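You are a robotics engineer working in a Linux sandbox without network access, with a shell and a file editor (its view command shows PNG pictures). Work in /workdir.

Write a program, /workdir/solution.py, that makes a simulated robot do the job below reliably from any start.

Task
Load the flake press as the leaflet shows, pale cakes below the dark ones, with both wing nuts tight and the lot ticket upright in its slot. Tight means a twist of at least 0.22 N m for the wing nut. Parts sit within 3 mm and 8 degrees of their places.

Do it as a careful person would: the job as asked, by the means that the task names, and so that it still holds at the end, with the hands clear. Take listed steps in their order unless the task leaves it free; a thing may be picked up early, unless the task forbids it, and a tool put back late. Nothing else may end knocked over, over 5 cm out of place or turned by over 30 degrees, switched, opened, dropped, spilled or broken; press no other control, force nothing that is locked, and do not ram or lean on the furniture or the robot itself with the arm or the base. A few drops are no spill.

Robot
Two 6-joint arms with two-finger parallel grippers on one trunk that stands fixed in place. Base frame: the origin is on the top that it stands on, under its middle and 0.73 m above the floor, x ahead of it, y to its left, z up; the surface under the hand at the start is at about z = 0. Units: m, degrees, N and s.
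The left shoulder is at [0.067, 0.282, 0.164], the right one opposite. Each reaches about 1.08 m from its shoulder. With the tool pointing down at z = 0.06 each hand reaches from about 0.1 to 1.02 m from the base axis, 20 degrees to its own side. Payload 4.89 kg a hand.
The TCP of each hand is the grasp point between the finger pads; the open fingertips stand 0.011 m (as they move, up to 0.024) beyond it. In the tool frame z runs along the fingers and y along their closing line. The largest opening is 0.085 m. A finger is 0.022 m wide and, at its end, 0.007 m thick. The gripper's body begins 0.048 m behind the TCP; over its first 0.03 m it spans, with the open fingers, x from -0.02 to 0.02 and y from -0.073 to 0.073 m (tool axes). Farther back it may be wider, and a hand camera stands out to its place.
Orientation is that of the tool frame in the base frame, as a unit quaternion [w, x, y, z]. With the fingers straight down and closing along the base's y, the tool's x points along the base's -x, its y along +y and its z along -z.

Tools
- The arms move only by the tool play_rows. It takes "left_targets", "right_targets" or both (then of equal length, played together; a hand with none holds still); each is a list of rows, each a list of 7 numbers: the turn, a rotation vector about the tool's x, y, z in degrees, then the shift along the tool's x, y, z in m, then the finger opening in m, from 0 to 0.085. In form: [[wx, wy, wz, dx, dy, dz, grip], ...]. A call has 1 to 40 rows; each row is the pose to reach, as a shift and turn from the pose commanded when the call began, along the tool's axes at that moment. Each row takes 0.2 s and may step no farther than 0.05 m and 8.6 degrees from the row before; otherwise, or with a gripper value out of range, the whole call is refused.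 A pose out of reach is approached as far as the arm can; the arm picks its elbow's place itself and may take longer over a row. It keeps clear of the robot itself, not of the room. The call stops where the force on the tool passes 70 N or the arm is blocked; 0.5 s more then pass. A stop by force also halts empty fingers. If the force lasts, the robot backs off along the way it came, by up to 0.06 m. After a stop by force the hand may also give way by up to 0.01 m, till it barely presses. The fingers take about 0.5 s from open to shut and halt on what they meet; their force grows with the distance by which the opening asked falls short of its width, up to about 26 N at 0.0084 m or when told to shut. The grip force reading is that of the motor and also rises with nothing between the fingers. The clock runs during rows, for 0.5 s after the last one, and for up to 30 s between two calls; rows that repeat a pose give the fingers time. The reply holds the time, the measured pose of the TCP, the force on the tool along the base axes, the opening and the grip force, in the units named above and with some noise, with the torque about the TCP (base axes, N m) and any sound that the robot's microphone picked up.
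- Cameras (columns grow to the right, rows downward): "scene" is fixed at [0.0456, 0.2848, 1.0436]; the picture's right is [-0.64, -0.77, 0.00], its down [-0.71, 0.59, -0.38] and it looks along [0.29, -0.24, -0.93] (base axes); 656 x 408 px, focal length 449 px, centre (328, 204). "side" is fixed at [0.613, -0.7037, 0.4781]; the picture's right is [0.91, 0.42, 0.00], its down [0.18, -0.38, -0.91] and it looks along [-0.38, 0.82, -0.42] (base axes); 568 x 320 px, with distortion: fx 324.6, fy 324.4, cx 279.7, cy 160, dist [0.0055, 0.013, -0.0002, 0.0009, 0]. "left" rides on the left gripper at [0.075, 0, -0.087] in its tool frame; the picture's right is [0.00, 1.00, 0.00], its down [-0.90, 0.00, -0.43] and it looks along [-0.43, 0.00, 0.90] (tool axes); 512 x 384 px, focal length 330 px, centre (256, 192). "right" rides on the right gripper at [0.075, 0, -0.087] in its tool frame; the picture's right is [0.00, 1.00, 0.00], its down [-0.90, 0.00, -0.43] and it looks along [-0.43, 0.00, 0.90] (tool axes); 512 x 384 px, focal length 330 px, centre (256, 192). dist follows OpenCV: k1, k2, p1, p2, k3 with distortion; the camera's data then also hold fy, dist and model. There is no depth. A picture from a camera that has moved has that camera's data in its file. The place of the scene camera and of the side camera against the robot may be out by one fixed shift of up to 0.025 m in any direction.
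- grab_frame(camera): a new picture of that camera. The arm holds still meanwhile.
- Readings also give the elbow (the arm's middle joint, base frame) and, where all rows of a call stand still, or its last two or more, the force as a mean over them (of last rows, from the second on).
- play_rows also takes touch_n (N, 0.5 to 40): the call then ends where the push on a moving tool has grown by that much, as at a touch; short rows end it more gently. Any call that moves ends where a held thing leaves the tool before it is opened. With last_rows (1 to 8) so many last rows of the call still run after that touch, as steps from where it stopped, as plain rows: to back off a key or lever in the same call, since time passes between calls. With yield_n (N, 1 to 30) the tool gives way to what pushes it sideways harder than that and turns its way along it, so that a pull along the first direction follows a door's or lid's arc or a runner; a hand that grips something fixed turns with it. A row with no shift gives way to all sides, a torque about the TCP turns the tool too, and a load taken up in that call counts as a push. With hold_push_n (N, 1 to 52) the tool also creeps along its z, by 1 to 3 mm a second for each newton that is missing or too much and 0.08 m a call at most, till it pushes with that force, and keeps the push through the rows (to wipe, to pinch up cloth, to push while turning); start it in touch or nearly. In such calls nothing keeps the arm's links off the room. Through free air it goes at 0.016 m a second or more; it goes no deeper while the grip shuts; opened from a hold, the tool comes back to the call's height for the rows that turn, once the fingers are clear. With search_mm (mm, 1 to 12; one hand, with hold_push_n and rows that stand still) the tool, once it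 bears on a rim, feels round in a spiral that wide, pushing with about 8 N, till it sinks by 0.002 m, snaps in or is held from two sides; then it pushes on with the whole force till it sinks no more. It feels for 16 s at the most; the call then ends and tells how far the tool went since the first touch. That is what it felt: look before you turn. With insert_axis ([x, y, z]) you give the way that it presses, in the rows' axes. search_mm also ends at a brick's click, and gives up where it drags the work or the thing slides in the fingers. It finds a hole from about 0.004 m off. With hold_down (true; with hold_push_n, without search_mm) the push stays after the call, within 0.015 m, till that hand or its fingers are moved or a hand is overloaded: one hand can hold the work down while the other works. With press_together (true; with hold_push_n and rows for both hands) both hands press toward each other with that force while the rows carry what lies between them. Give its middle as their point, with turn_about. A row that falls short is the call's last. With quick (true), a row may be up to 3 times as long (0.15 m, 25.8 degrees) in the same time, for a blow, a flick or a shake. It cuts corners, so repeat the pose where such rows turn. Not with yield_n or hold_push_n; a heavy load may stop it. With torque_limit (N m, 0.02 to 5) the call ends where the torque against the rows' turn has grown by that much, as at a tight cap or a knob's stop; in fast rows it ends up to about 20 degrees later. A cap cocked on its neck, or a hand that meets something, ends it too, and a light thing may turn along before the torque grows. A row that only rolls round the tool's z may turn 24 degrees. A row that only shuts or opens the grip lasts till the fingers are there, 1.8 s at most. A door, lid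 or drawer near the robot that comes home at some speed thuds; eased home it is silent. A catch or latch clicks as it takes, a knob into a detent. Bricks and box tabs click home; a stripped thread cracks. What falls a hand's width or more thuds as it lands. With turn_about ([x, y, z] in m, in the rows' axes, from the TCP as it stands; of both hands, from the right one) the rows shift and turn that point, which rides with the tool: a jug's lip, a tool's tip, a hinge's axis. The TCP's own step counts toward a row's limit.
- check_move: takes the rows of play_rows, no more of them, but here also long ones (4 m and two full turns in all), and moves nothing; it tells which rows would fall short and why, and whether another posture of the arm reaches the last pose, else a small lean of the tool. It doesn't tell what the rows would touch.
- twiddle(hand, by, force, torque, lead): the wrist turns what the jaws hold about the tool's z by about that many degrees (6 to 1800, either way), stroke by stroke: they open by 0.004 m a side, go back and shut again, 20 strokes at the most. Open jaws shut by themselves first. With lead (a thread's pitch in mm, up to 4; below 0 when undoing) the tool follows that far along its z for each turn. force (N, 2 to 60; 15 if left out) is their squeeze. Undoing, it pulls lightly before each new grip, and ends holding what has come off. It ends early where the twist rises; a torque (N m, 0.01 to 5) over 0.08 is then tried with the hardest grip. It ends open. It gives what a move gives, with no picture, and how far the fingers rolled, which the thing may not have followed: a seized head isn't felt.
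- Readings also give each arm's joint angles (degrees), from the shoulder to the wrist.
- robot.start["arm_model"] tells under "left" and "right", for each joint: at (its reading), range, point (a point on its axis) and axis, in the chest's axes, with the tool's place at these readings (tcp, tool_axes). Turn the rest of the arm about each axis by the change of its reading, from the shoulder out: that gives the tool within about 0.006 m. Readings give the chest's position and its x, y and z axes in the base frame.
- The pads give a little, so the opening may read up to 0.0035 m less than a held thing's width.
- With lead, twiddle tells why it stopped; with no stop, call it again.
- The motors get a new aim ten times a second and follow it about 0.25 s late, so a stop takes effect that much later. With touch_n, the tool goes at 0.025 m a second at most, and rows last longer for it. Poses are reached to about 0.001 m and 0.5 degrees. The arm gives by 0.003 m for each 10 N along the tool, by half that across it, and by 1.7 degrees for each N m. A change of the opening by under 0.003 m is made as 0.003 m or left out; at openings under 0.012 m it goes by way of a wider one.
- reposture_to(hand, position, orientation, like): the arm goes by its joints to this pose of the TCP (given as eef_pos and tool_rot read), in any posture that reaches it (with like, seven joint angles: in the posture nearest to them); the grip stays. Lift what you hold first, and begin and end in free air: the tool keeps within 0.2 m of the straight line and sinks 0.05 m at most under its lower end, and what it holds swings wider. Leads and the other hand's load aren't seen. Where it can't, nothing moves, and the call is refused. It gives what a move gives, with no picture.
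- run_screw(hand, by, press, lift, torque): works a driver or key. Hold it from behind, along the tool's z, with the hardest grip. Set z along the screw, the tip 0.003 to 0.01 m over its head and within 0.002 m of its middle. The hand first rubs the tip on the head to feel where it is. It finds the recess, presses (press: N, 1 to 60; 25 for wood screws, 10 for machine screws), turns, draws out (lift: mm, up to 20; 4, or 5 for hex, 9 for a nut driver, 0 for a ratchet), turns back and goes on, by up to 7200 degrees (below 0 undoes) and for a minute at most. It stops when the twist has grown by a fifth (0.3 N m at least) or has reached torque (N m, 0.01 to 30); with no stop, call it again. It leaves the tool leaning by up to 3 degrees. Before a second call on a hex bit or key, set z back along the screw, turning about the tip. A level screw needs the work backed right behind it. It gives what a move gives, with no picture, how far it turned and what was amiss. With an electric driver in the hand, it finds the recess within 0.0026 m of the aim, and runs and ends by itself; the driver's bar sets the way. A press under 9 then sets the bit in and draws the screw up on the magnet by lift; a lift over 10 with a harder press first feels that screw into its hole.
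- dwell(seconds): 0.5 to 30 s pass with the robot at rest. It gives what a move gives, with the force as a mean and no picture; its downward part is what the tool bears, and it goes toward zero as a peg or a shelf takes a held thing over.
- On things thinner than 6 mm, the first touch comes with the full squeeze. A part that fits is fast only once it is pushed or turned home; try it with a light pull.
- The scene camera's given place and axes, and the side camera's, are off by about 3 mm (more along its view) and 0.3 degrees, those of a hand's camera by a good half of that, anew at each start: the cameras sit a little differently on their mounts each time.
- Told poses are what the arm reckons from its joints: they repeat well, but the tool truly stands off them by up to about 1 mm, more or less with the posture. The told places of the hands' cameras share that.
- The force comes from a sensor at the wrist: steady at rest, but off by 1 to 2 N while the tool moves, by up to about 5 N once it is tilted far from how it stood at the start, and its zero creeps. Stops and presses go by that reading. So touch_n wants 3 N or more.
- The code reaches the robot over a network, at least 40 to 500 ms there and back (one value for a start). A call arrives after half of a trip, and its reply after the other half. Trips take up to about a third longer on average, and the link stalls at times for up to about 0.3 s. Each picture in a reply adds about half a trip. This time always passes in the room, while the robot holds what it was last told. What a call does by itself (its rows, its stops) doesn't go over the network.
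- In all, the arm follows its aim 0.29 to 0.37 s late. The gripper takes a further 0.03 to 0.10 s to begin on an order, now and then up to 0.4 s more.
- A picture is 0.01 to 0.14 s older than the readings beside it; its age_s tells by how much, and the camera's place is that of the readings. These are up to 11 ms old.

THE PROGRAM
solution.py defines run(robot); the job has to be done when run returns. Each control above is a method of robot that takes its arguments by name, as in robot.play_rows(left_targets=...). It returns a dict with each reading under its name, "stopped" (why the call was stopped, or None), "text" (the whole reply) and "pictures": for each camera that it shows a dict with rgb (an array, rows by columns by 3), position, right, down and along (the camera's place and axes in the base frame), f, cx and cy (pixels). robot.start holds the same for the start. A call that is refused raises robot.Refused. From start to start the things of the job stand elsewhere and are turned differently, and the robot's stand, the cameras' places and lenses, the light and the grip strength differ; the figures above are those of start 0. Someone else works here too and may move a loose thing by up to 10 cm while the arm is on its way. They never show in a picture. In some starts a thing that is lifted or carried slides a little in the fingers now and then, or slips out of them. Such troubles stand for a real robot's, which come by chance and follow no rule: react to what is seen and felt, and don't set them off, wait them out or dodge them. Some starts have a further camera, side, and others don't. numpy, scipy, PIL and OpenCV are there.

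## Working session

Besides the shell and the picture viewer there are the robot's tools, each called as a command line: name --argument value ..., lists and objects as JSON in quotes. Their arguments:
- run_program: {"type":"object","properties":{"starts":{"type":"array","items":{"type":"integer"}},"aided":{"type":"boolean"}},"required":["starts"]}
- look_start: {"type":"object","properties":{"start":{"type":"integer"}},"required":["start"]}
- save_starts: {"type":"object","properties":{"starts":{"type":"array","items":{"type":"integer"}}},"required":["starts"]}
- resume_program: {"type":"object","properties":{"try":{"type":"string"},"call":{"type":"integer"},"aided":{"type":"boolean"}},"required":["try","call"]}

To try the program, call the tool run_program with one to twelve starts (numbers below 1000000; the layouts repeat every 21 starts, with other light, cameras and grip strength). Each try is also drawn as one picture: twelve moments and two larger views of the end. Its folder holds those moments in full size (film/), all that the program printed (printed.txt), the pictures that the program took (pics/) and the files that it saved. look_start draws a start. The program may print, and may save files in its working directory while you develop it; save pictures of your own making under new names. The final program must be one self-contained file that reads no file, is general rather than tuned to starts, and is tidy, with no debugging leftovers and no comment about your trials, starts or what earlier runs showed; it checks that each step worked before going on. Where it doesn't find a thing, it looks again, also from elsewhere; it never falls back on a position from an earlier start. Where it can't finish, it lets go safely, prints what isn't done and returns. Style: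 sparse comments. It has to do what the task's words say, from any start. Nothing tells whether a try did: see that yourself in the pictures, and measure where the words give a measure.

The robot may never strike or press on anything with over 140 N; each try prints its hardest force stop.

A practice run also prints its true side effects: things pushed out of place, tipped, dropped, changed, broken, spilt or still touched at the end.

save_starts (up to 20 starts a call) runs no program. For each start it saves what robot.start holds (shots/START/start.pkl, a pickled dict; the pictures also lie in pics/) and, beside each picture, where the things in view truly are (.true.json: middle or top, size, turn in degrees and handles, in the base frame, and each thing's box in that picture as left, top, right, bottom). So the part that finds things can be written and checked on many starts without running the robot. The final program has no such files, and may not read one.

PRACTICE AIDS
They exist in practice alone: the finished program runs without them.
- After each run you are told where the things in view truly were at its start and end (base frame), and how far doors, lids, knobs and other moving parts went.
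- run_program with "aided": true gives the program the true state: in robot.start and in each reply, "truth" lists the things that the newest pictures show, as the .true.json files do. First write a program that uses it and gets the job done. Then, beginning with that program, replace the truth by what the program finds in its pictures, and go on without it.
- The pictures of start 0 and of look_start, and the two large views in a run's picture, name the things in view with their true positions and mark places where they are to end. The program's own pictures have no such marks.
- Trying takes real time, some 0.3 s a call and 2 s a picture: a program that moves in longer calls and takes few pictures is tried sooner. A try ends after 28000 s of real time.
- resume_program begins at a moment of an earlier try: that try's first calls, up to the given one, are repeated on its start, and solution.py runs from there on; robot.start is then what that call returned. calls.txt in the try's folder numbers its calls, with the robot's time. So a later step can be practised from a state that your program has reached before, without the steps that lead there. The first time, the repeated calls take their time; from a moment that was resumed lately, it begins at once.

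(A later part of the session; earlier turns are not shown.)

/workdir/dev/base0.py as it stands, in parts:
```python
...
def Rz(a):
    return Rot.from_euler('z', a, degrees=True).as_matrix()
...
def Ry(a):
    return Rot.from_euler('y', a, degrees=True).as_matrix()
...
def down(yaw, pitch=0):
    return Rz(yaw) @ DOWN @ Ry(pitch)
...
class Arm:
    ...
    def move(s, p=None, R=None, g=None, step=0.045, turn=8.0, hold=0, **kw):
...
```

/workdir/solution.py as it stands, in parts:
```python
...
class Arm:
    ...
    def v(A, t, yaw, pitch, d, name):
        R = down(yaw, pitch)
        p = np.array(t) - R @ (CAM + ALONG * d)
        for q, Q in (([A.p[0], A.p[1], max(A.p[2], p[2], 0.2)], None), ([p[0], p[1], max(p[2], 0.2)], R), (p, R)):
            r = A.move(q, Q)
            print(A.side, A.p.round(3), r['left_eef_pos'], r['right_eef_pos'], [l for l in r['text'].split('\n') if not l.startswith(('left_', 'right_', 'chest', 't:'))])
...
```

resume_program --try "005_start0" --call 49 --aided true

```text
start 0: the program ran to its end; ended at 109 s after 10 calls; force stops 0; side effects: none; picture: runs/006_start0/film.png
truly, at the start (base frame, m): press bed middle [0.279, 0.089, 0.065], turned -25.0 degrees; pale leaf cake middle [0.233, 0.4, 0.019], turned -95.0 degrees; dark leaf cake middle [0.315, 0.4, 0.019], turned -95.0 degrees; parting plate middle [0.312, -0.085, 0.023], turned -90.0 degrees; follower block middle [0.412, 0.4, 0.025], turned 1.0 degrees; die spring middle [0.236, 0.253, 0.024], turned 7.0 degrees; pale leaf cake middle [0.196, 0.327, 0.018], turned 27.0 degrees; dark leaf cake middle [0.315, 0.315, 0.019], turned -85.0 degrees; parting plate middle [0.312, -0.17, 0.023], turned -90.0 degrees; follower block middle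 [0.419, 0.24, 0.025], turned 105.0 degrees; die spring middle [0.32, 0.222, 0.024], turned -129.0 degrees; yoke bar middle [0.422, -0.193, 0.017], turned 109.0 degrees; lot ticket middle [0.315, -0.235, 0.036], turned 180.0 degrees; wing nut middle [0.233, -0.09, 0.022], turned 90.0 degrees; wing nut middle [0.177, -0.186, 0.007], turned 88.0 degrees; flake press leaflet middle [0.587, 0.046, 0.133], turned -91.0 degrees
truly, at the end (base frame, m): press bed middle [0.279, 0.089, 0.065], turned -25.0 degrees; pale leaf cake middle [0.233, 0.4, 0.019], turned -95.0 degrees; dark leaf cake middle [0.315, 0.4, 0.019], turned -95.0 degrees; parting plate middle [0.312, -0.085, 0.023], turned -90.0 degrees; follower block middle [0.412, 0.4, 0.025], turned 1.0 degrees; die spring middle [0.236, 0.253, 0.024], turned 7.0 degrees; pale leaf cake middle [0.196, 0.327, 0.018], turned 27.0 degrees; dark leaf cake middle [0.315, 0.315, 0.019], turned -85.0 degrees; parting plate middle [0.312, -0.17, 0.023], turned -90.0 degrees; follower block middle [0.419, 0.24, 0.025], turned 105.0 degrees; die spring middle [0.32, 0.222, 0.024], turned -129.0 degrees; yoke bar middle [0.422, -0.193, 0.017], turned 109.0 degrees; lot ticket middle [0.315, -0.235, 0.036], turned 180.0 degrees; wing nut middle [0.233, -0.09, 0.022], turned 90.0 degrees; wing nut middle [0.177, -0.186, 0.007], turned 88.0 degrees; cake board middle [0.315, 0.325, 0.006], turned -90.0 degrees
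[0.3506 0.3497 0.3503] [ 0.4495 -0.1835  0.1294]
right [ 0.45  -0.184  0.2  ] [0.3506, 0.3497, 0.3503] [0.4494, -0.1837, 0.2002] ["right joints allow a turn about the tool's z of: [170.0, -170.0]"]
right [ 0.228 -0.021  0.2  ] [0.3506, 0.3496, 0.3503] [0.2276, -0.02, 0.1996] ["right joints allow a turn about the tool's z of: [190.0, -150.0]"]
right [ 0.228 -0.021  0.135] [0.3506, 0.3497, 0.3504] [0.2275, -0.0209, 0.135] ["right joints allow a turn about the tool's z of: [190.0, -150.0]"]
right [ 0.228 -0.021  0.2  ] [0.3506, 0.3496, 0.3503] [0.2276, -0.0207, 0.1995] ["right joints allow a turn about the tool's z of: [190.0, -150.0]"]
right [0.245 0.016 0.2  ] [0.3506, 0.3498, 0.3503] [0.2448, 0.0167, 0.1992] ["right joints allow a turn about the tool's z of: [190.0, -160.0]"]
right [0.245 0.016 0.181] [0.3506, 0.3497, 0.3503] [0.245, 0.0168, 0.1811] ["right joints allow a turn about the tool's z of: [190.0, -160.0]"]
left [0.351 0.35  0.35 ] [0.3506, 0.3497, 0.3503] [0.3496, -0.1993, 0.3001] ["left joints allow a turn about the tool's z of: [160.0, -180.0]"]
left [0.236 0.262 0.2  ] [0.2356, 0.2614, 0.1999] [0.3497, -0.1993, 0.3001] ["left joints allow a turn about the tool's z of: [70.0, -280.0]"]
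left [0.236 0.262 0.081] [0.2358, 0.2614, 0.183] [0.3497, -0.1993, 0.3001] ["left hand out of reach, approached as far as the arm can: row 1 (row 1: the arm would meet the robot's body; short by 0.022 m and 0.0 degrees)", "left joints allow a turn about the tool's z of: [70.0, -280.0]"]
```

```bash
cd /workdir; cat dev/base0.py > solution.py; cat >> solution.py <<'EOF'
def run(robot):
    L, Rr = Arm(robot, 'left'), Arm(robot, 'right')
    L.move([0.40, 0.55, 0.35]); Rr.move([0.4, -0.55, 0.35])
    def chk(A, poses):
        rows = [[*Rot.from_matrix(A.R.T @ R).as_rotvec(degrees=True), *(A.R.T @ (np.array(p) - A.p)), 0.06] for p, R in poses]
        r = robot.check_move(**{A.side + '_targets': [[float(v) for v in x] for x in rows]})
        return r
    for A in (L, Rr):
        for p in ([0.196, 0.327], [0.233, 0.4], [0.2, 0.45], [0.236, 0.253], [0.3, 0.45], [0.3, 0.1], [0.171, -0.312], [0.203, -0.385]):
            r = chk(A, [([0.35, p[1], 0.2], down(0)), ([*p, 0.12], down(0)), ([*p, 0.02], down(0))])
            print(A.side, p, r['text'])
    print({k: v for k, v in r.items() if k != 'truth'})
EOF
```

```text
(no output)
```

run_program --starts '[0]' --aided true

```text
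start 0: the program ran to its end; ended at 12 s after 18 calls; force stops 0; side effects: none; picture: runs/007_start0/film.png
truly, at the start (base frame, m): press bed middle [0.279, 0.089, 0.065], turned -25.0 degrees; pale leaf cake middle [0.233, 0.4, 0.019], turned -95.0 degrees; dark leaf cake middle [0.315, 0.4, 0.019], turned -95.0 degrees; parting plate middle [0.312, -0.085, 0.023], turned -90.0 degrees; follower block middle [0.412, 0.4, 0.025], turned 1.0 degrees; die spring middle [0.236, 0.253, 0.024], turned 7.0 degrees; pale leaf cake middle [0.196, 0.327, 0.018], turned 27.0 degrees; dark leaf cake middle [0.315, 0.315, 0.019], turned -85.0 degrees; parting plate middle [0.312, -0.17, 0.023], turned -90.0 degrees; follower block middle [0.419, 0.24, 0.025], turned 105.0 degrees; die spring middle [0.32, 0.222, 0.024], turned -129.0 degrees; yoke bar middle [0.422, -0.193, 0.017], turned 109.0 degrees; lot ticket middle [0.315, -0.235, 0.036], turned 180.0 degrees; wing nut middle [0.233, -0.09, 0.022], turned 90.0 degrees; wing nut middle [0.177, -0.186, 0.007], turned 88.0 degrees; flake press leaflet middle [0.587, 0.046, 0.133], turned -91.0 degrees
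truly, at the end (base frame, m): press bed middle [0.279, 0.089, 0.065], turned -25.0 degrees; pale leaf cake middle [0.233, 0.4, 0.019], turned -95.0 degrees; dark leaf cake middle [0.315, 0.4, 0.019], turned -95.0 degrees; parting plate middle [0.312, -0.085, 0.023], turned -90.0 degrees; follower block middle [0.412, 0.4, 0.025], turned 1.0 degrees; die spring middle [0.236, 0.253, 0.024], turned 7.0 degrees; pale leaf cake middle [0.196, 0.327, 0.018], turned 27.0 degrees; dark leaf cake middle [0.315, 0.315, 0.019], turned -85.0 degrees; parting plate middle [0.312, -0.17, 0.023], turned -90.0 degrees; follower block middle [0.419, 0.24, 0.025], turned 105.0 degrees; die spring middle [0.32, 0.222, 0.024], turned -129.0 degrees; yoke bar middle [0.422, -0.193, 0.017], turned 109.0 degrees; lot ticket middle [0.315, -0.235, 0.036], turned 180.0 degrees; wing nut middle [0.233, -0.09, 0.022], turned 90.0 degrees; wing nut middle [0.177, -0.186, 0.007], turned 88.0 degrees; muslin middle [0.313, 0.54, 0.022], its own corners [[0.32, 0.576, 0.001], [0.414, 0.572, 0.02], [0.249, 0.54, 0.042], [0.179, 0.556, 0.005]], 20% lying open
 [0.171, -0.312] left hand would fall short: row 2, 3 (row 2: the arm would meet the other arm; short by 0.135 m and 0.0 degrees; no clear posture reaches the last pose from here)
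left [0.203, -0.385] left hand would fall short: row 2, 3 (row 2: the arm would meet the other arm; short by 0.065 m and 0.0 degrees; no clear posture reaches the last pose from here)
right [0.196, 0.327] right hand would fall short: row 2, 3 (row 2: the arm would meet the other arm; short by 0.112 m and 0.0 degrees; no clear posture reaches the last pose from here)
right [0.233, 0.4] right hand would fall short: row 2, 3 (row 2: the arm would meet the other arm; short by 0.022 m and 0.0 degrees; no clear posture reaches the last pose from here)
right [0.2, 0.45] right hand would fall short: row 1, 2, 3 (row 1: joint 3 at its end (1 is at the shoulder); short by 0.043 m and 0.0 degrees; no clear posture reaches the last pose from here)
right [0.236, 0.253] right hand would fall short: row 2, 3 (row 2: the arm would meet the other arm; short by 0.071 m and 0.0 degrees; no clear posture reaches the last pose from here; it does with the tool turned by [21.0, 21.0, 0.0] degrees about the base axes)
right [0.3, 0.45] right hand would fall short: row 1, 2 (row 1: joint 3 at its end (1 is at the shoulder); short by 0.043 m and 0.0 degrees; another posture of the arm reaches the last pose)
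right [0.3, 0.1] every row is in reach
right [0.171, -0.312] right hand would fall short: row 2, 3 (row 2: the arm would meet the robot's body; short by 0.06 m and 0.0 degrees; no clear posture reaches the last pose from here; it does with the tool turned by [-30.0, 0.0, 0.0] degrees about the base axes)
right [0.203, -0.385] right hand would fall short: row 2, 3 (row 2: the arm would meet the robot's body; short by 0.043 m and 0.0 degrees; no clear posture reaches the last pose from here; it does with the tool turned by [-21.0, 21.0, 0.0] degrees about the base axes)
{'stopped': None, 'text': "right hand would fall short: row 2, 3 (row 2: the arm would meet the robot's body; short by 0.043 m and 0.0 degrees; no clear posture reaches the last pose from here; it does with the tool turned by [-21.0, 21.0, 0.0] degrees about the base axes)", 'right hand would fall short': "row 2, 3 (row 2: the arm would meet the robot's body; short by 0.043 m and 0.0 degrees; no clear posture reaches the last pose from here; it does with the tool turned by [-21.0, 21.0, 0.0] degrees about the base axes)", 'pictures': {}}
```

```bash
cd /workdir; cat runs/007_start0/printed.txt; cat runs/007_start0/calls.txt | tr '\n' ';'
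```

```text
left [0.196, 0.327] left hand would fall short: row 2, 3 (row 2: the arm would meet the robot's body; short by 0.045 m and 0.0 degrees; no clear posture reaches the last pose from here; it does with the tool turned by [0.0, 30.0, 0.0] degrees about the base axes)
left [0.233, 0.4] left hand would fall short: row 2, 3 (row 2: the arm would meet the robot's body; short by 0.021 m and 0.0 degrees; no clear posture reaches the last pose from here; it does with the tool turned by [15.0, 0.0, 0.0] degrees about the base axes)
left [0.2, 0.45] left hand would fall short: row 2, 3 (row 2: the arm would meet the robot's body; short by 0.07 m and 0.0 degrees; no clear posture reaches the last pose from here; it does with the tool turned by [-21.0, 21.0, 0.0] degrees about the base axes)
left [0.236, 0.253] left hand would fall short: row 3 (row 3: the arm would meet the robot's body; short by 0.017 m and 0.0 degrees; no clear posture reaches the last pose from here; it does with the tool turned by [-11.0, 11.0, 0.0] degrees about the base axes)
left [0.3, 0.45] left hand would fall short: row 3 (row 3: the arm would meet the robot's body; short by 0.017 m and 0.0 degrees; no clear posture reaches the last pose from here; it does with the tool turned by [-15.0, 0.0, 0.0] degrees about the base axes)
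left [0.3, 0.1] every row is in reach
left [0.171, -0.312] left hand would fall short: row 2, 3 (row 2: the arm would meet the other arm; short by 0.135 m and 0.0 degrees; no clear posture reaches the last pose from here)
left [0.203, -0.385] left hand would fall short: row 2, 3 (row 2: the arm would meet the other arm; short by 0.065 m and 0.0 degrees; no clear posture reaches the last pose from here)
right [0.196, 0.327] right hand would fall short: row 2, 3 (row 2: the arm would meet the other arm; short by 0.112 m and 0.0 degrees; no clear posture reaches the last pose from here)
right [0.233, 0.4] right hand would fall short: row 2, 3 (row 2: the arm would meet the other arm; short by 0.022 m and 0.0 degrees; no clear posture reaches the last pose from here)
right [0.2, 0.45] right hand would fall short: row 1, 2, 3 (row 1: joint 3 at its end (1 is at the shoulder); short by 0.043 m and 0.0 degrees; no clear posture reaches the last pose from here)
right [0.236, 0.253] right hand would fall short: row 2, 3 (row 2: the arm would meet the other arm; short by 0.071 m and 0.0 degrees; no clear posture reaches the last pose from here; it does with the tool turned by [21.0, 21.0, 0.0] degrees about the base axes)
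right [0.3, 0.45] right hand would fall short: row 1, 2 (row 1: joint 3 at its end (1 is at the shoulder); short by 0.043 m and 0.0 degrees; another posture of the arm reaches the last pose)
right [0.3, 0.1] every row is in reach
right [0.171, -0.312] right hand would fall short: row 2, 3 (row 2: the arm would meet the robot's body; short by 0.06 m and 0.0 degrees; no clear posture reaches the last pose from here; it does with the tool turned by [-30.0, 0.0, 0.0] degrees about the base axes)
right [0.203, -0.385] right hand would fall short: row 2, 3 (row 2: the arm would meet the robot's body; short by 0.043 m and 0.0 degrees; no clear posture reaches the last pose from here; it does with the tool turned by [-21.0, 21.0, 0.0] degrees about the base axes)
{'stopped': None, 'text': "right hand would fall short: row 2, 3 (row 2: the arm would meet the robot's body; short by 0.043 m and 0.0 degrees; no clear posture reaches the last pose from here; it does with the tool turned by [-21.0, 21.0, 0.0] degrees about the base axes)", 'right hand would fall short': "row 2, 3 (row 2: the arm would meet the robot's body; short by 0.043 m and 0.0 degrees; no clear posture reaches the last pose from here; it does with the tool turned by [-21.0, 21.0, 0.0] degrees about the base axes)", 'pictures': {}}
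1 2.1 s play_rows;2 5.5 s play_rows;3 5.9 s check_move;4 6.2 s check_move;5 6.6 s check_move;6 7.1 s check_move;7 7.5 s check_move;8 7.9 s check_move;9 8.2 s check_move;10 8.7 s check_move;11 9.1 s check_move;12 9.4 s check_move;13 9.9 s check_move;14 10.3 s check_move;15 10.6 s check_move;16 11.1 s check_move;17 11.5 s check_move;18 11.9 s check_move;
```

```bash
cd /workdir; cat > dev/crop.py <<'EOF'
import sys,cv2,numpy as np
# crop.py out cols scale gamma  file:x0,y0,x1,y1 ...
out,cols,sc,gm=sys.argv[1],int(sys.argv[2]),float(sys.argv[3]),float(sys.argv[4])
ims=[]
for a in sys.argv[5:]:
    f,b=a.split(':'); x0,y0,x1,y1=map(int,b.split(','))
    im=cv2.imread(f)[y0:y1,x0:x1]
    im=(255*(im/255.)**gm).astype(np.uint8)
    ims.append(cv2.resize(im,None,fx=sc,fy=sc,interpolation=cv2.INTER_CUBIC))
h=max(i.shape[0] for i in ims);w=max(i.shape[1] for i in ims)
ims=[cv2.copyMakeBorder(i,0,h-i.shape[0],0,w-i.shape[1],0) for i in ims]
while len(ims)%cols: ims.append(ims[0]*0)
cv2.imwrite(out,np.vstack([np.hstack(ims[i:i+cols]) for i in range(0,len(ims),cols)]))
EOF
P=runs/005_start0/pics; Q=runs/003_start0/pics; python3 dev/crop.py /tmp/a.png 1 5 0.6 $P/068_right.png:95,85,415,245 $Q/026_left.png:95,110,415,270; python3 dev/crop.py /tmp/b.png 3 6 0.9 $P/007_right.png:205,150,315,230 $P/028_right.png:205,150,315,230 $P/023_right.png:205,150,315,230 $P/058_right.png:295,65,405,145 $P/053_right.png:205,135,315,230 $P/043_right.png:190,145,300,230
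```

```text
(no output)
```

View /tmp/a.png

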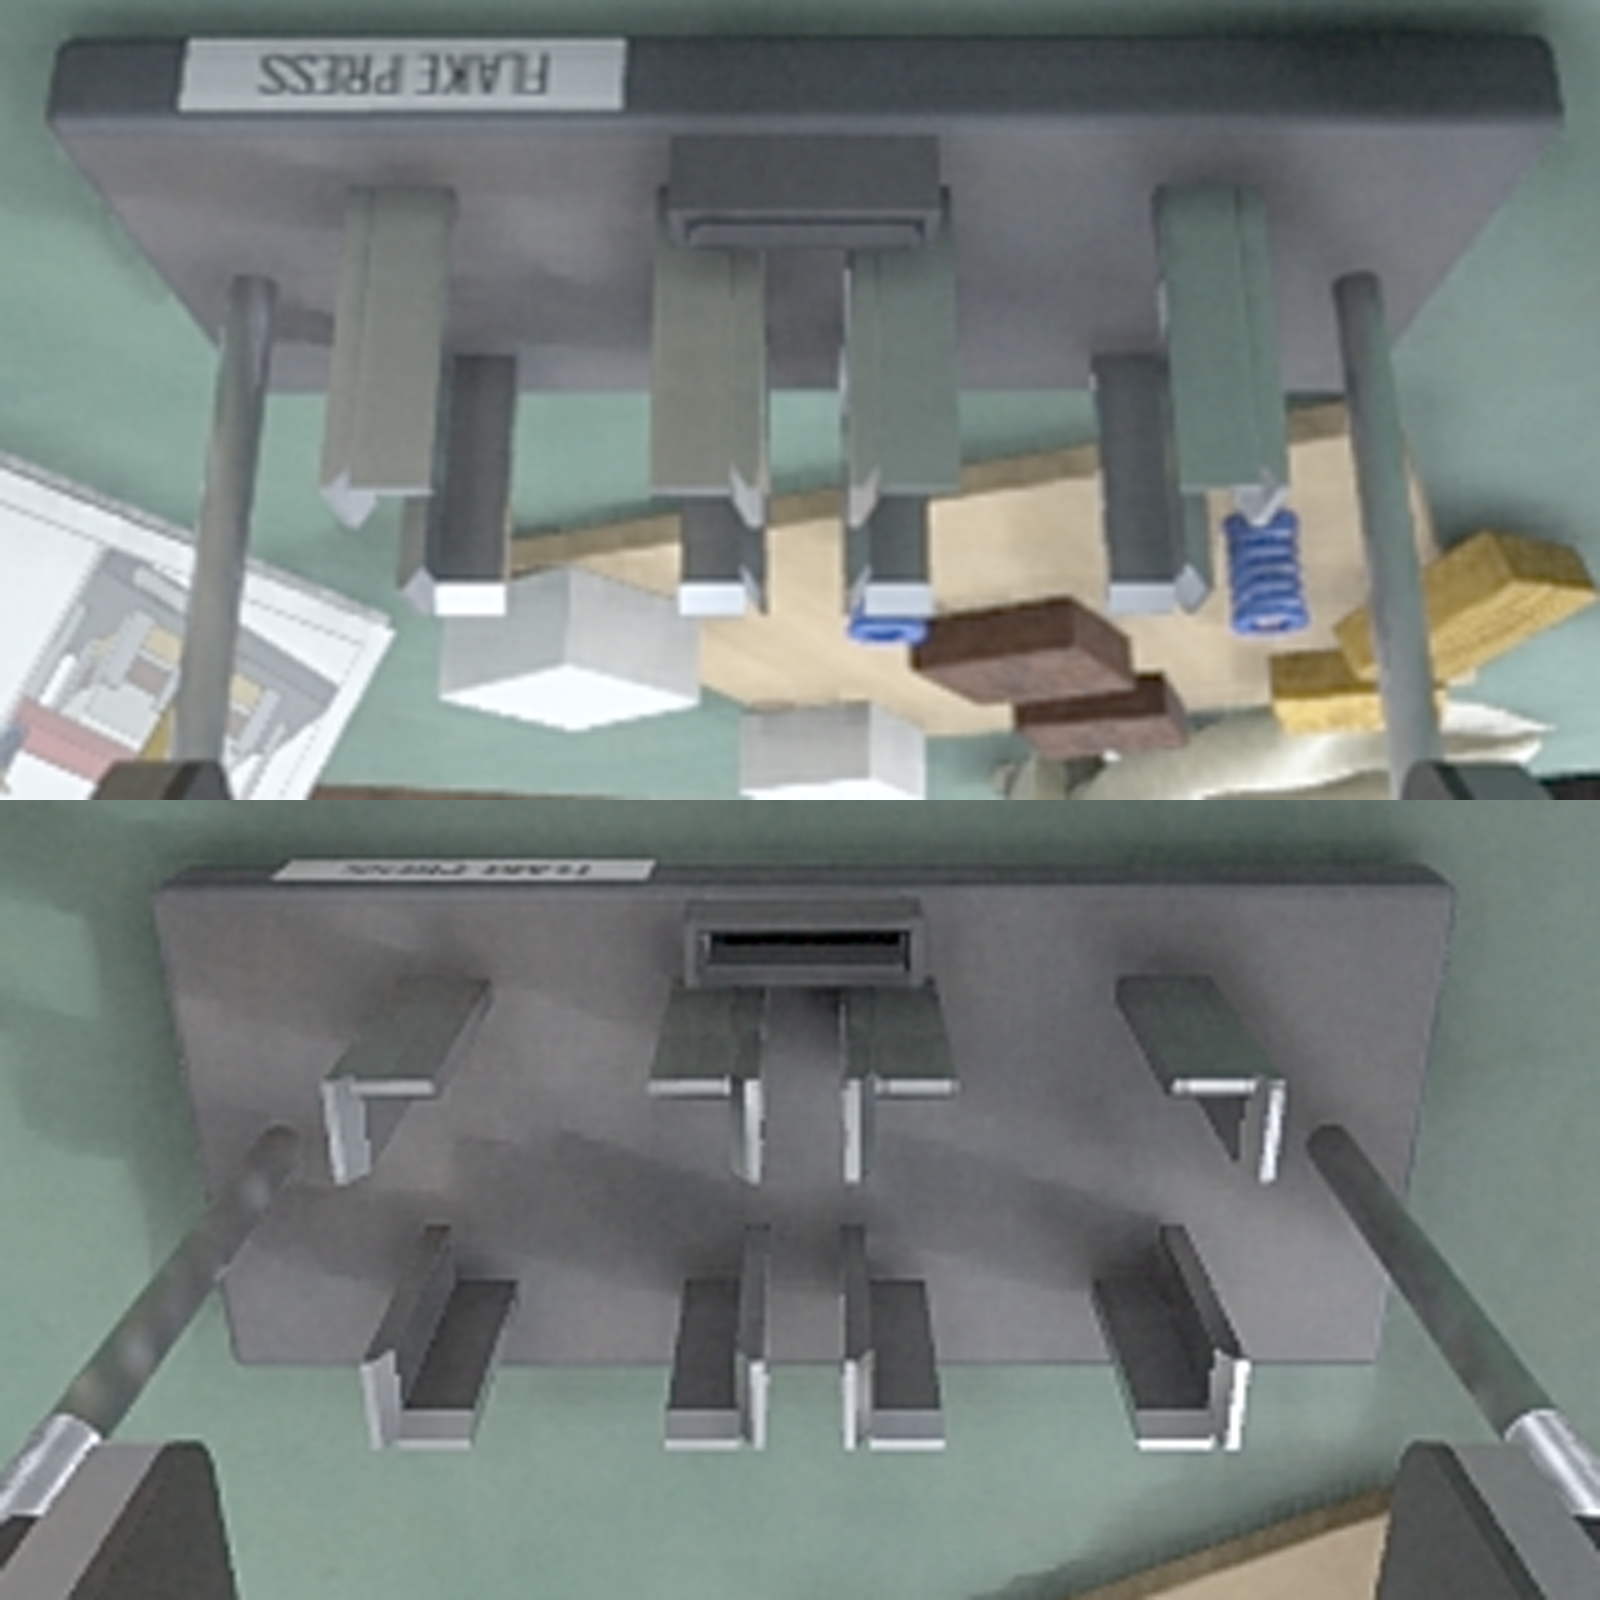

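View /tmp/b.png

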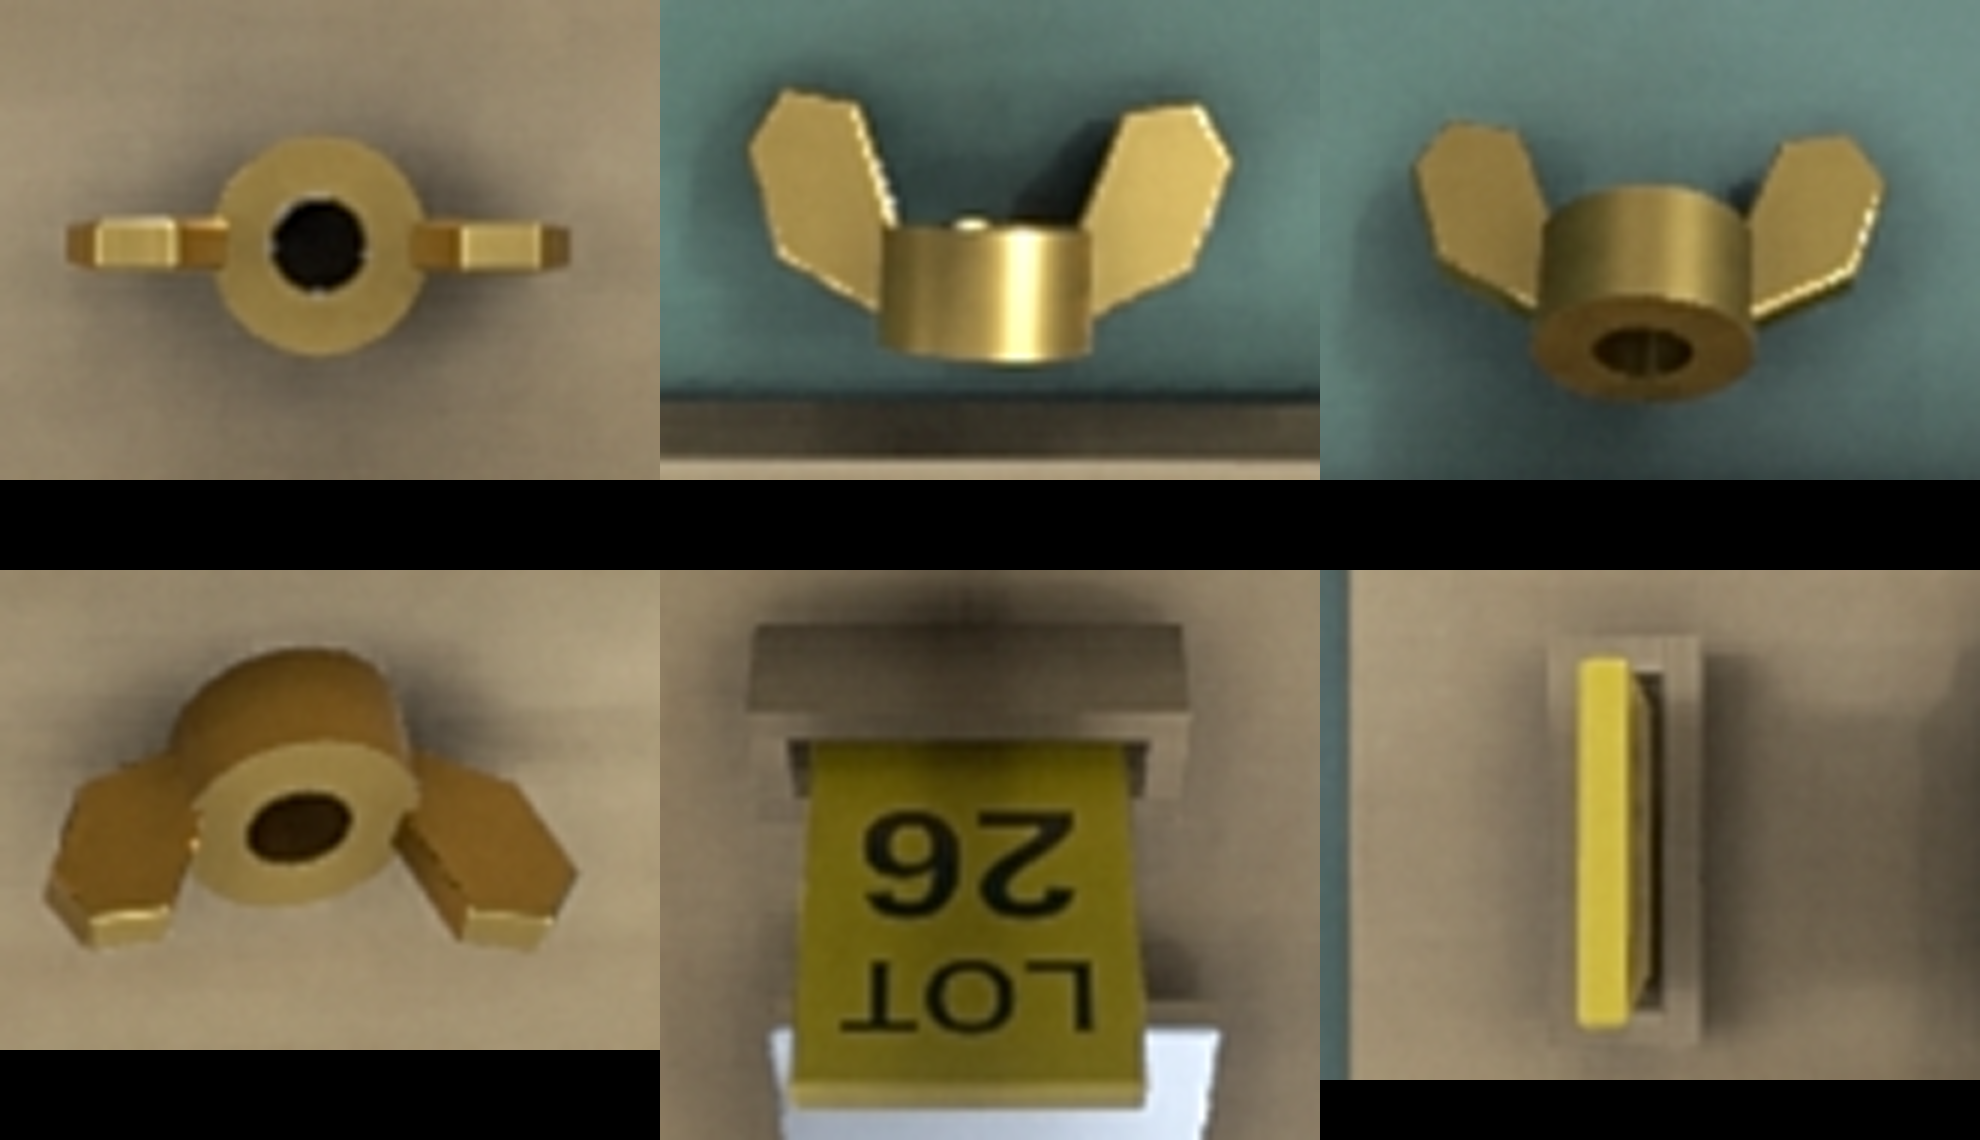

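```bash
cd /workdir; P=runs/005_start0/pics; python3 dev/crop.py /tmp/a.png 3 3.6 0.55 $P/094_left.png:160,70,340,290 $P/097_left.png:160,70,340,290 $P/099_left.png:160,70,340,290 $P/102_left.png:160,70,340,290 $P/104_left.png:150,70,330,290; cat $P/104_left.json; python3 -c "
import pickle
for s in range(21):
    a=pickle.load(open(f'shots/{s}/start.pkl','rb'))['arm_model']
    print(s,a['left']['point'][0],a['right']['point'][0],a['left']['range']==a['right']['range'], end=' | ')
"
```

```text
{"position": [0.35, 0.2352, 0.3408], "right": [1.0, -0.0006, -0.0029], "down": [0.0028, -0.1648, 0.9863], "along": [-0.0011, -0.9863, -0.1648], "f": 330.3, "cx": 256.0, "cy": 192.0, "age_s": 0.032}0 [0.06, 0.42, 0.0] [0.06, -0.42, 0.0] True | 1 [0.06, 0.42, 0.0] [0.06, -0.42, 0.0] True | 2 [0.06, 0.42, 0.0] [0.06, -0.42, 0.0] True | 3 [0.06, 0.42, 0.0] [0.06, -0.42, 0.0] True | 4 [0.06, 0.42, 0.0] [0.06, -0.42, 0.0] True | 5 [0.06, 0.42, 0.0] [0.06, -0.42, 0.0] True | 6 [0.06, 0.42, 0.0] [0.06, -0.42, 0.0] True | 7 [0.06, 0.42, 0.0] [0.06, -0.42, 0.0] True | 8 [0.06, 0.42, 0.0] [0.06, -0.42, 0.0] True | 9 [0.06, 0.42, 0.0] [0.06, -0.42, 0.0] True | 10 [0.06, 0.42, 0.0] [0.06, -0.42, 0.0] True | 11 [0.06, 0.42, 0.0] [0.06, -0.42, 0.0] True | 12 [0.06, 0.42, 0.0] [0.06, -0.42, 0.0] True | 13 [0.06, 0.42, 0.0] [0.06, -0.42, 0.0] True | 14 [0.06, 0.42, 0.0] [0.06, -0.42, 0.0] True | 15 [0.06, 0.42, 0.0] [0.06, -0.42, 0.0] True | 16 [0.06, 0.42, 0.0] [0.06, -0.42, 0.0] True | 17 [0.06, 0.42, 0.0] [0.06, -0.42, 0.0] True | 18 [0.06, 0.42, 0.0] [0.06, -0.42, 0.0] True | 19 [0.06, 0.42, 0.0] [0.06, -0.42, 0.0] True | 20 [0.06, 0.42, 0.0] [0.06, -0.42, 0.0] True | 
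```

View /tmp/a.png

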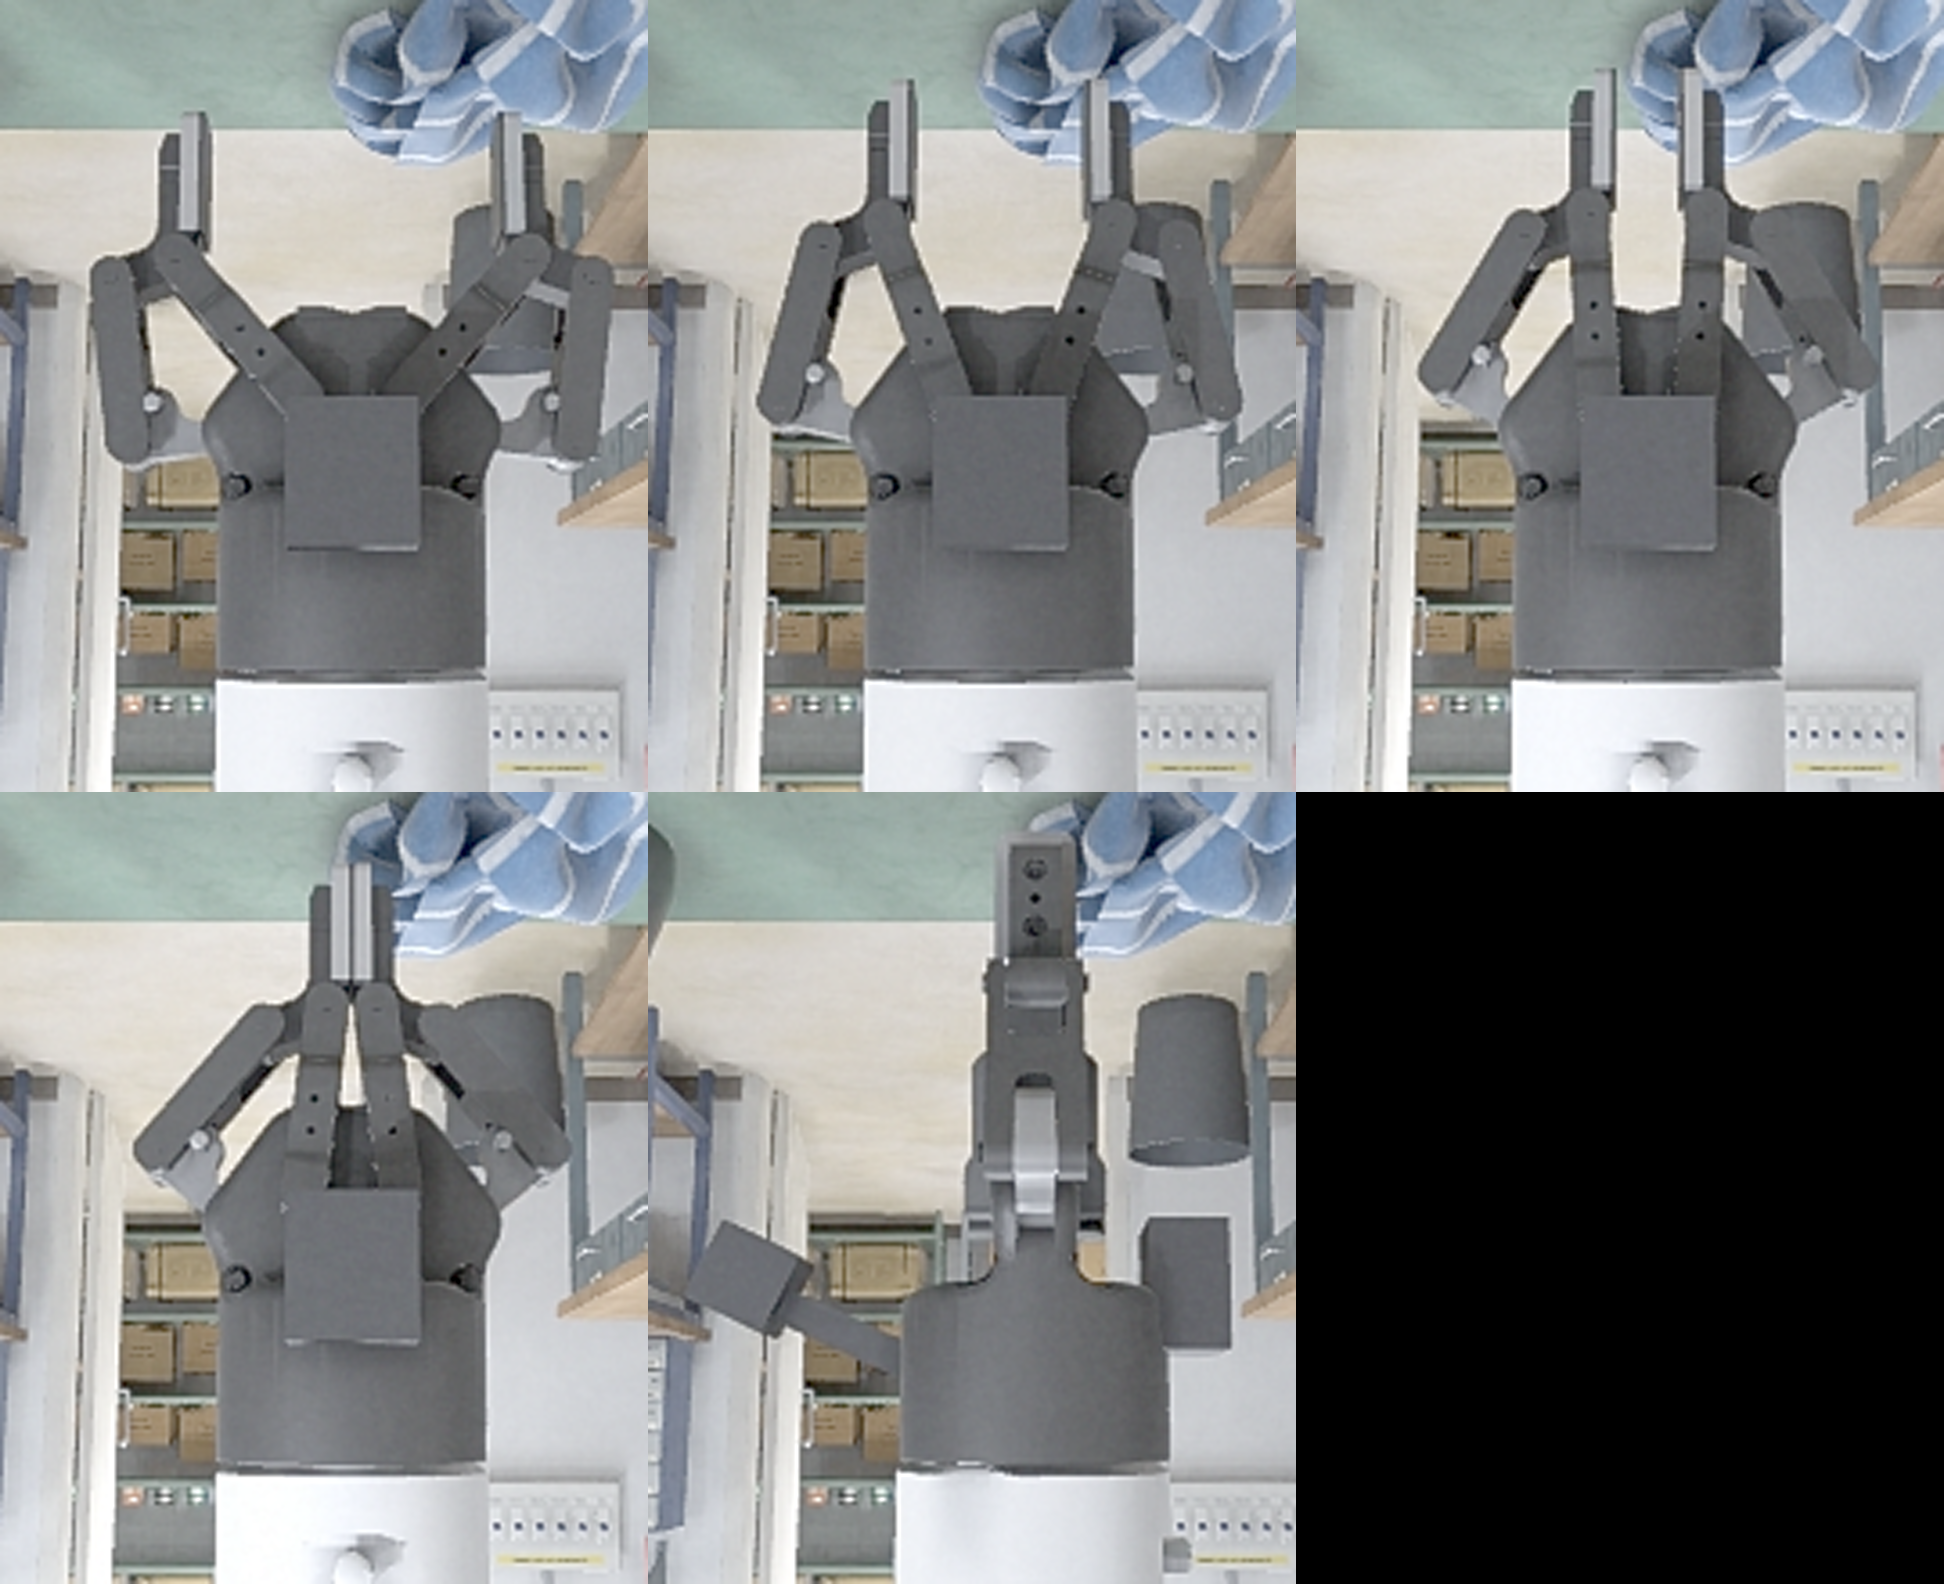

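```bash
cd /workdir; cat > dev/meas.py <<'EOF'
import json,numpy as np
from scipy.optimize import least_squares
from scipy.spatial.transform import Rotation as Rot
def cam(f):
    j=json.load(open(f)); return np.array(j['position']),np.array([j['right'],j['down'],j['along']]),j['f'],j['cx'],j['cy']
c1=cam('runs/003_start0/pics/026_left.json'); c2=cam('runs/005_start0/pics/068_right.json')
def px1(x,y): return (95+(x+.5)/5-.5,110+(y-800+.5)/5-.5)
def px2(x,y): return (95+(x+.5)/5-.5,85+(y+.5)/5-.5)
names='zb a0 a1 a2 a3 b0 b1 zt zc sx sl sy0 sy1 sz'.split()
x0=dict(zb=.016,a0=.0065,a1=.02,a2=.052,a3=.0655,b0=.0295,b1=.014,zt=.066,zc=.06,sx=.088,sl=.019,sy0=.042,sy1=.03,sz=.028)
def obs(g):
    zb,zt=g['zb'],g['zt']
    o1=[((.105,-.045,zb),(153,893)),((-.105,-.045,zb),(1456,893)),((.105,.045,zb),(232,1361)),((-.105,.045,zb),(1378,1361)),
        ((g['a2'],-g['b0'],zb),(490,980)),((g['a2'],-g['b0'],zt),(435,1081)),((g['a3'],-g['b0'],zb),(400,980)),((g['a3'],-g['b0'],zt),(323,1079)),
        ((-g['a2'],-g['b0'],zb),(1118,980)),((-g['a2'],-g['b0'],zt),(1173,1081)),((-g['a3'],-g['b0'],zb),(1208,980)),((-g['a3'],-g['b0'],zt),(1285,1079)),
        ((g['a1'],-g['b0'],zt),(650,1081)),((-g['a1'],-g['b0'],zt),(958,1081)),((g['a0'],-g['b0'],zt),(762,1079)),((-g['a0'],-g['b0'],zt),(846,1079)),
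        ((g['a1'],g['b0'],zt),(666,1448)),((-g['a1'],g['b0'],zt),(944,1448)),((g['a0'],g['b0'],zt),(766,1448)),((-g['a0'],g['b0'],zt),(845,1448)),
        ((g['a2'],g['b0'],zt),(470,1448)),((-g['a2'],g['b0'],zt),(1139,1448)),((g['a3'],g['b0'],zt),(370,1448)),((-g['a3'],g['b0'],zt),(1240,1448)),
        ((g['a0'],-g['b1'],zt),(762,1182)),((-g['a0'],-g['b1'],zt),(847,1182)),((g['a0'],g['b1'],zt),(766,1360)),((-g['a0'],g['b1'],zt),(845,1360)),
        ((g['a3'],-g['b1'],zt),(333,1182)),((-g['a3'],-g['b1'],zt),(1276,1182)),
        ((g['a2'],g['b0']-.003,zb),(517,1282)),((-g['a2'],g['b0']-.003,zb),(1092,1282)),((g['a2'],g['b0']-.003,g['zc']),(478,1410)),((-g['a2'],g['b0']-.003,g['zc']),(1131,1410)),
        ((g['sx'],0,zb),(281,1143)),((-g['sx'],0,zb),(1327,1143)),
        ((g['sl'],-g['sy0'],zb),(690,902)),((-g['sl'],-g['sy0'],zb),(920,902)),((g['sl'],-g['sy0'],g['sz']),(685,917)),((-g['sl'],-g['sy0'],g['sz']),(924,917)),
        ((g['sl'],-g['sy1'],g['sz']),(686,985)),((-g['sl'],-g['sy1'],g['sz']),(923,985))]
    o2=[((.105,-.045,zb),(45,120)),((-.105,-.045,zb),(1565,120)),((.105,-.045,0),(62,38)),((-.105,-.045,0),(1548,36)),
        ((g['a2'],-g['b0'],zb),(455,187)),((g['a2'],-g['b0'],zt),(430,490)),((g['a3'],-g['b0'],zb),(348,187)),((g['a3'],-g['b0'],zt),(320,490)),
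        ((-g['a2'],-g['b0'],zb),(1155,187)),((-g['a2'],-g['b0'],zt),(1180,488)),((-g['a3'],-g['b0'],zb),(1262,187)),((-g['a3'],-g['b0'],zt),(1290,488)),
        ((g['a1'],-g['b0'],zt),(650,490)),((-g['a1'],-g['b0'],zt),(960,490)),((g['a1'],g['b0'],zt),(680,615)),((-g['a1'],g['b0'],zt),(930,615)),
        ((g['a2'],g['b0'],zt),(505,615)),((g['a2'],g['b0']-.003,g['zc']),(506,583)),((g['a2'],g['b0']-.003,zb),(517,355)),((-g['a2'],g['b0']-.003,zb),(1093,355)),
        ((g['sx'],0,zb),(254,288)),((-g['sx'],0,zb),(1356,284)),
        ((g['sl'],-g['sy0'],zb),(670,136)),((-g['sl'],-g['sy0'],zb),(939,136)),((g['sl'],-g['sy0'],g['sz']),(667,210)),((-g['sl'],-g['sy0'],g['sz']),(941,210))]
    return o1,o2
def res(v):
    g=dict(zip(names,v[:len(names)])); r=[]
    for k,(o,c,px) in enumerate(zip(obs(g),(c1,c2),(px1,px2))):
        d=v[len(names)+6*k:][:6]
        R=Rot.from_euler('z',-25,degrees=True).as_matrix()@Rot.from_rotvec(d[3:]).as_matrix()
        for P,uv in o:
            q=c[1]@(R@np.array(P)+[.279,.089,0]+d[:3]-c[0])
            r+=list(q[:2]/q[2]*c[2]+[c[3],c[4]]-np.array(px(*uv)))
        r+=list(d[:3]/.004*.3)+list(d[3:]/.006*.3)
    return r
s=least_squares(res,[x0[n] for n in names]+[0]*12,x_scale=1e-3,loss='soft_l1',f_scale=.4)
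print(dict(zip(names,(s.x*1000).round(2)))); print((s.x[len(names):]*1000).round(1), np.std(s.fun))
EOF
python3 dev/meas.py
```

```text
{'zb': np.float64(14.98), 'a0': np.float64(5.97), 'a1': np.float64(21.35), 'a2': np.float64(51.43), 'a3': np.float64(66.85), 'b0': np.float64(30.02), 'b1': np.float64(14.65), 'zt': np.float64(62.71), 'zc': np.float64(57.17), 'sx': np.float64(90.28), 'sl': np.float64(18.67), 'sy0': np.float64(43.12), 'sy1': np.float64(32.58), 'sz': np.float64(26.69)}
[ 1.2  1.2  0.1  6.7 -4.8  3.2  2.   5.1 -1.  -1.3  1.7  5. ] 0.4247687978428277
```

```bash
cd /workdir; cat > dev/kin.py <<'EOF'
import numpy as np
def unit(v): return v / np.linalg.norm(v)
def posture(side, p, R):
    s = 1 if side == 'left' else -1
    foot = np.array([0.06, 0.42 * s, 0.164])
    wrist = p - 0.242 * R[:, 2]
    d = wrist - foot
    r = np.hypot(d[0], d[1])
    if r < 0.14: return None
    az = np.arctan2(d[1], d[0]) + s * np.arcsin(0.1337 / r)
    out = np.array([np.cos(az), np.sin(az), 0]); lat = np.array([-np.sin(az), np.cos(az), 0])
    link = np.cross(R[:, 2], lat)
    if np.linalg.norm(link) < 0.05: return None
    link = unit(link)
    w1 = wrist - 0.0997 * link
    u, h = (w1 - foot) @ out, w1[2] - foot[2]
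    c = (u * u + h * h - 0.4265 ** 2 - 0.392 ** 2) / (2 * 0.4265 * 0.392)
    if abs(c) >= 1: return None
    elbow = np.arccos(c)
    lift = np.arctan2(u, h) - np.arctan2(0.392 * np.sin(elbow), 0.4265 + 0.392 * c)
    bend = lift + elbow + np.arctan2(link[2], link @ out)
    side_ = np.arccos(-s * R[:, 2] @ lat)
    roll = s * np.arctan2(R[:, 1] @ link * -1, -R[:, 0] @ link)
    q = np.degrees([-s * az, lift, elbow, bend, side_, roll])
    sh = foot - s * 0.138 * lat
    el = sh + 0.4265 * (np.sin(lift) * out + np.cos(lift) * np.array([0, 0, 1]))
    return q, dict(foot=foot, sh=sh, el=el, w1=w1, wrist=wrist, lat=lat * s, link=link, out=out)
EOF
cat dev/base0.py > solution.py; cat >> solution.py <<'EOF'
def run(robot):
    L, Rr = Arm(robot, 'left'), Arm(robot, 'right')
    L.move([0.42, 0.3, 0.25]); Rr.move([0.42, -0.3, 0.25])
    rng = np.random.default_rng(0); data = []
    for k in range(500):
        A = (L, Rr)[k % 2]; s = 1 if A is L else -1
        a = np.radians(rng.uniform(-75, 15)) * s; u = np.array([np.cos(a), np.sin(a), 0])
        p = np.array([0.06, 0.42 * s, rng.choice([0.02, 0.04, 0.08, 0.14, 0.2, 0.28])]) + u * 0.1
        t = rng.uniform(0, 360); tilt = rng.choice([0, 15, 25, 35, 45, 60]) 
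        R = Rz(t) @ Ry(tilt) @ Rz(-t) @ down(rng.uniform(-120, 120))
        poses = [(p + u * 0.36, R), (p, R)]
        rows = [[*Rot.from_matrix(A.R.T @ R).as_rotvec(degrees=True), *(A.R.T @ (np.array(p) - A.p)), 0.07] for p, R in poses]
        r = robot.check_move(**{A.side + '_targets': [[float(v) for v in x] for x in rows]})
        data.append((A.side, p, u, R, r['text']))
    pickle.dump(data, open('reach.pkl', 'wb'))
EOF
python3 - <<'EOF'
import sys; sys.path.insert(0,'/workdir/dev')
from kin import *; from base0 import *
np.set_printoptions(precision=1,suppress=True)
print(posture('left',np.array([0.4692, 0.3074, 0.3787]),down(0))[0], [-3.1, -11.9, 95.9, 84.1, 90.0, -3.0])
print(posture('right',np.array([0.2275, -0.0214, 0.1361]),down(65,-45))[0], [37.7, -4.5, 156.7, 193.7, 71.0, -20.1])
print(posture('right',np.array([0.3145, -0.267, 0.1043]),down(90,-25))[0], [-19.8, -31.2, 149.8, 109.5, 66.6, -111.8])
print(posture('left',np.array([0.3305, 0.2004, 0.2504]),down(-115,-40))[0], [-9.9, -21.4, 123.4, 76.1, 57.9, -132.4])
EOF
```

```text
[ -3.  -11.8  96.   84.3  90.   -3. ] [-3.1, -11.9, 95.9, 84.1, 90.0, -3.0]
[ 37.9  -3.9 156.7 194.5  71.2 -19.9] [37.7, -4.5, 156.7, 193.7, 71.0, -20.1]
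[ -19.7  -30.8  150.   110.3   66.6 -111.6] [-19.8, -31.2, 149.8, 109.5, 66.6, -111.8]
[  -9.6  -21.3  123.5   76.7   58.1 -132. ] [-9.9, -21.4, 123.4, 76.1, 57.9, -132.4]
```

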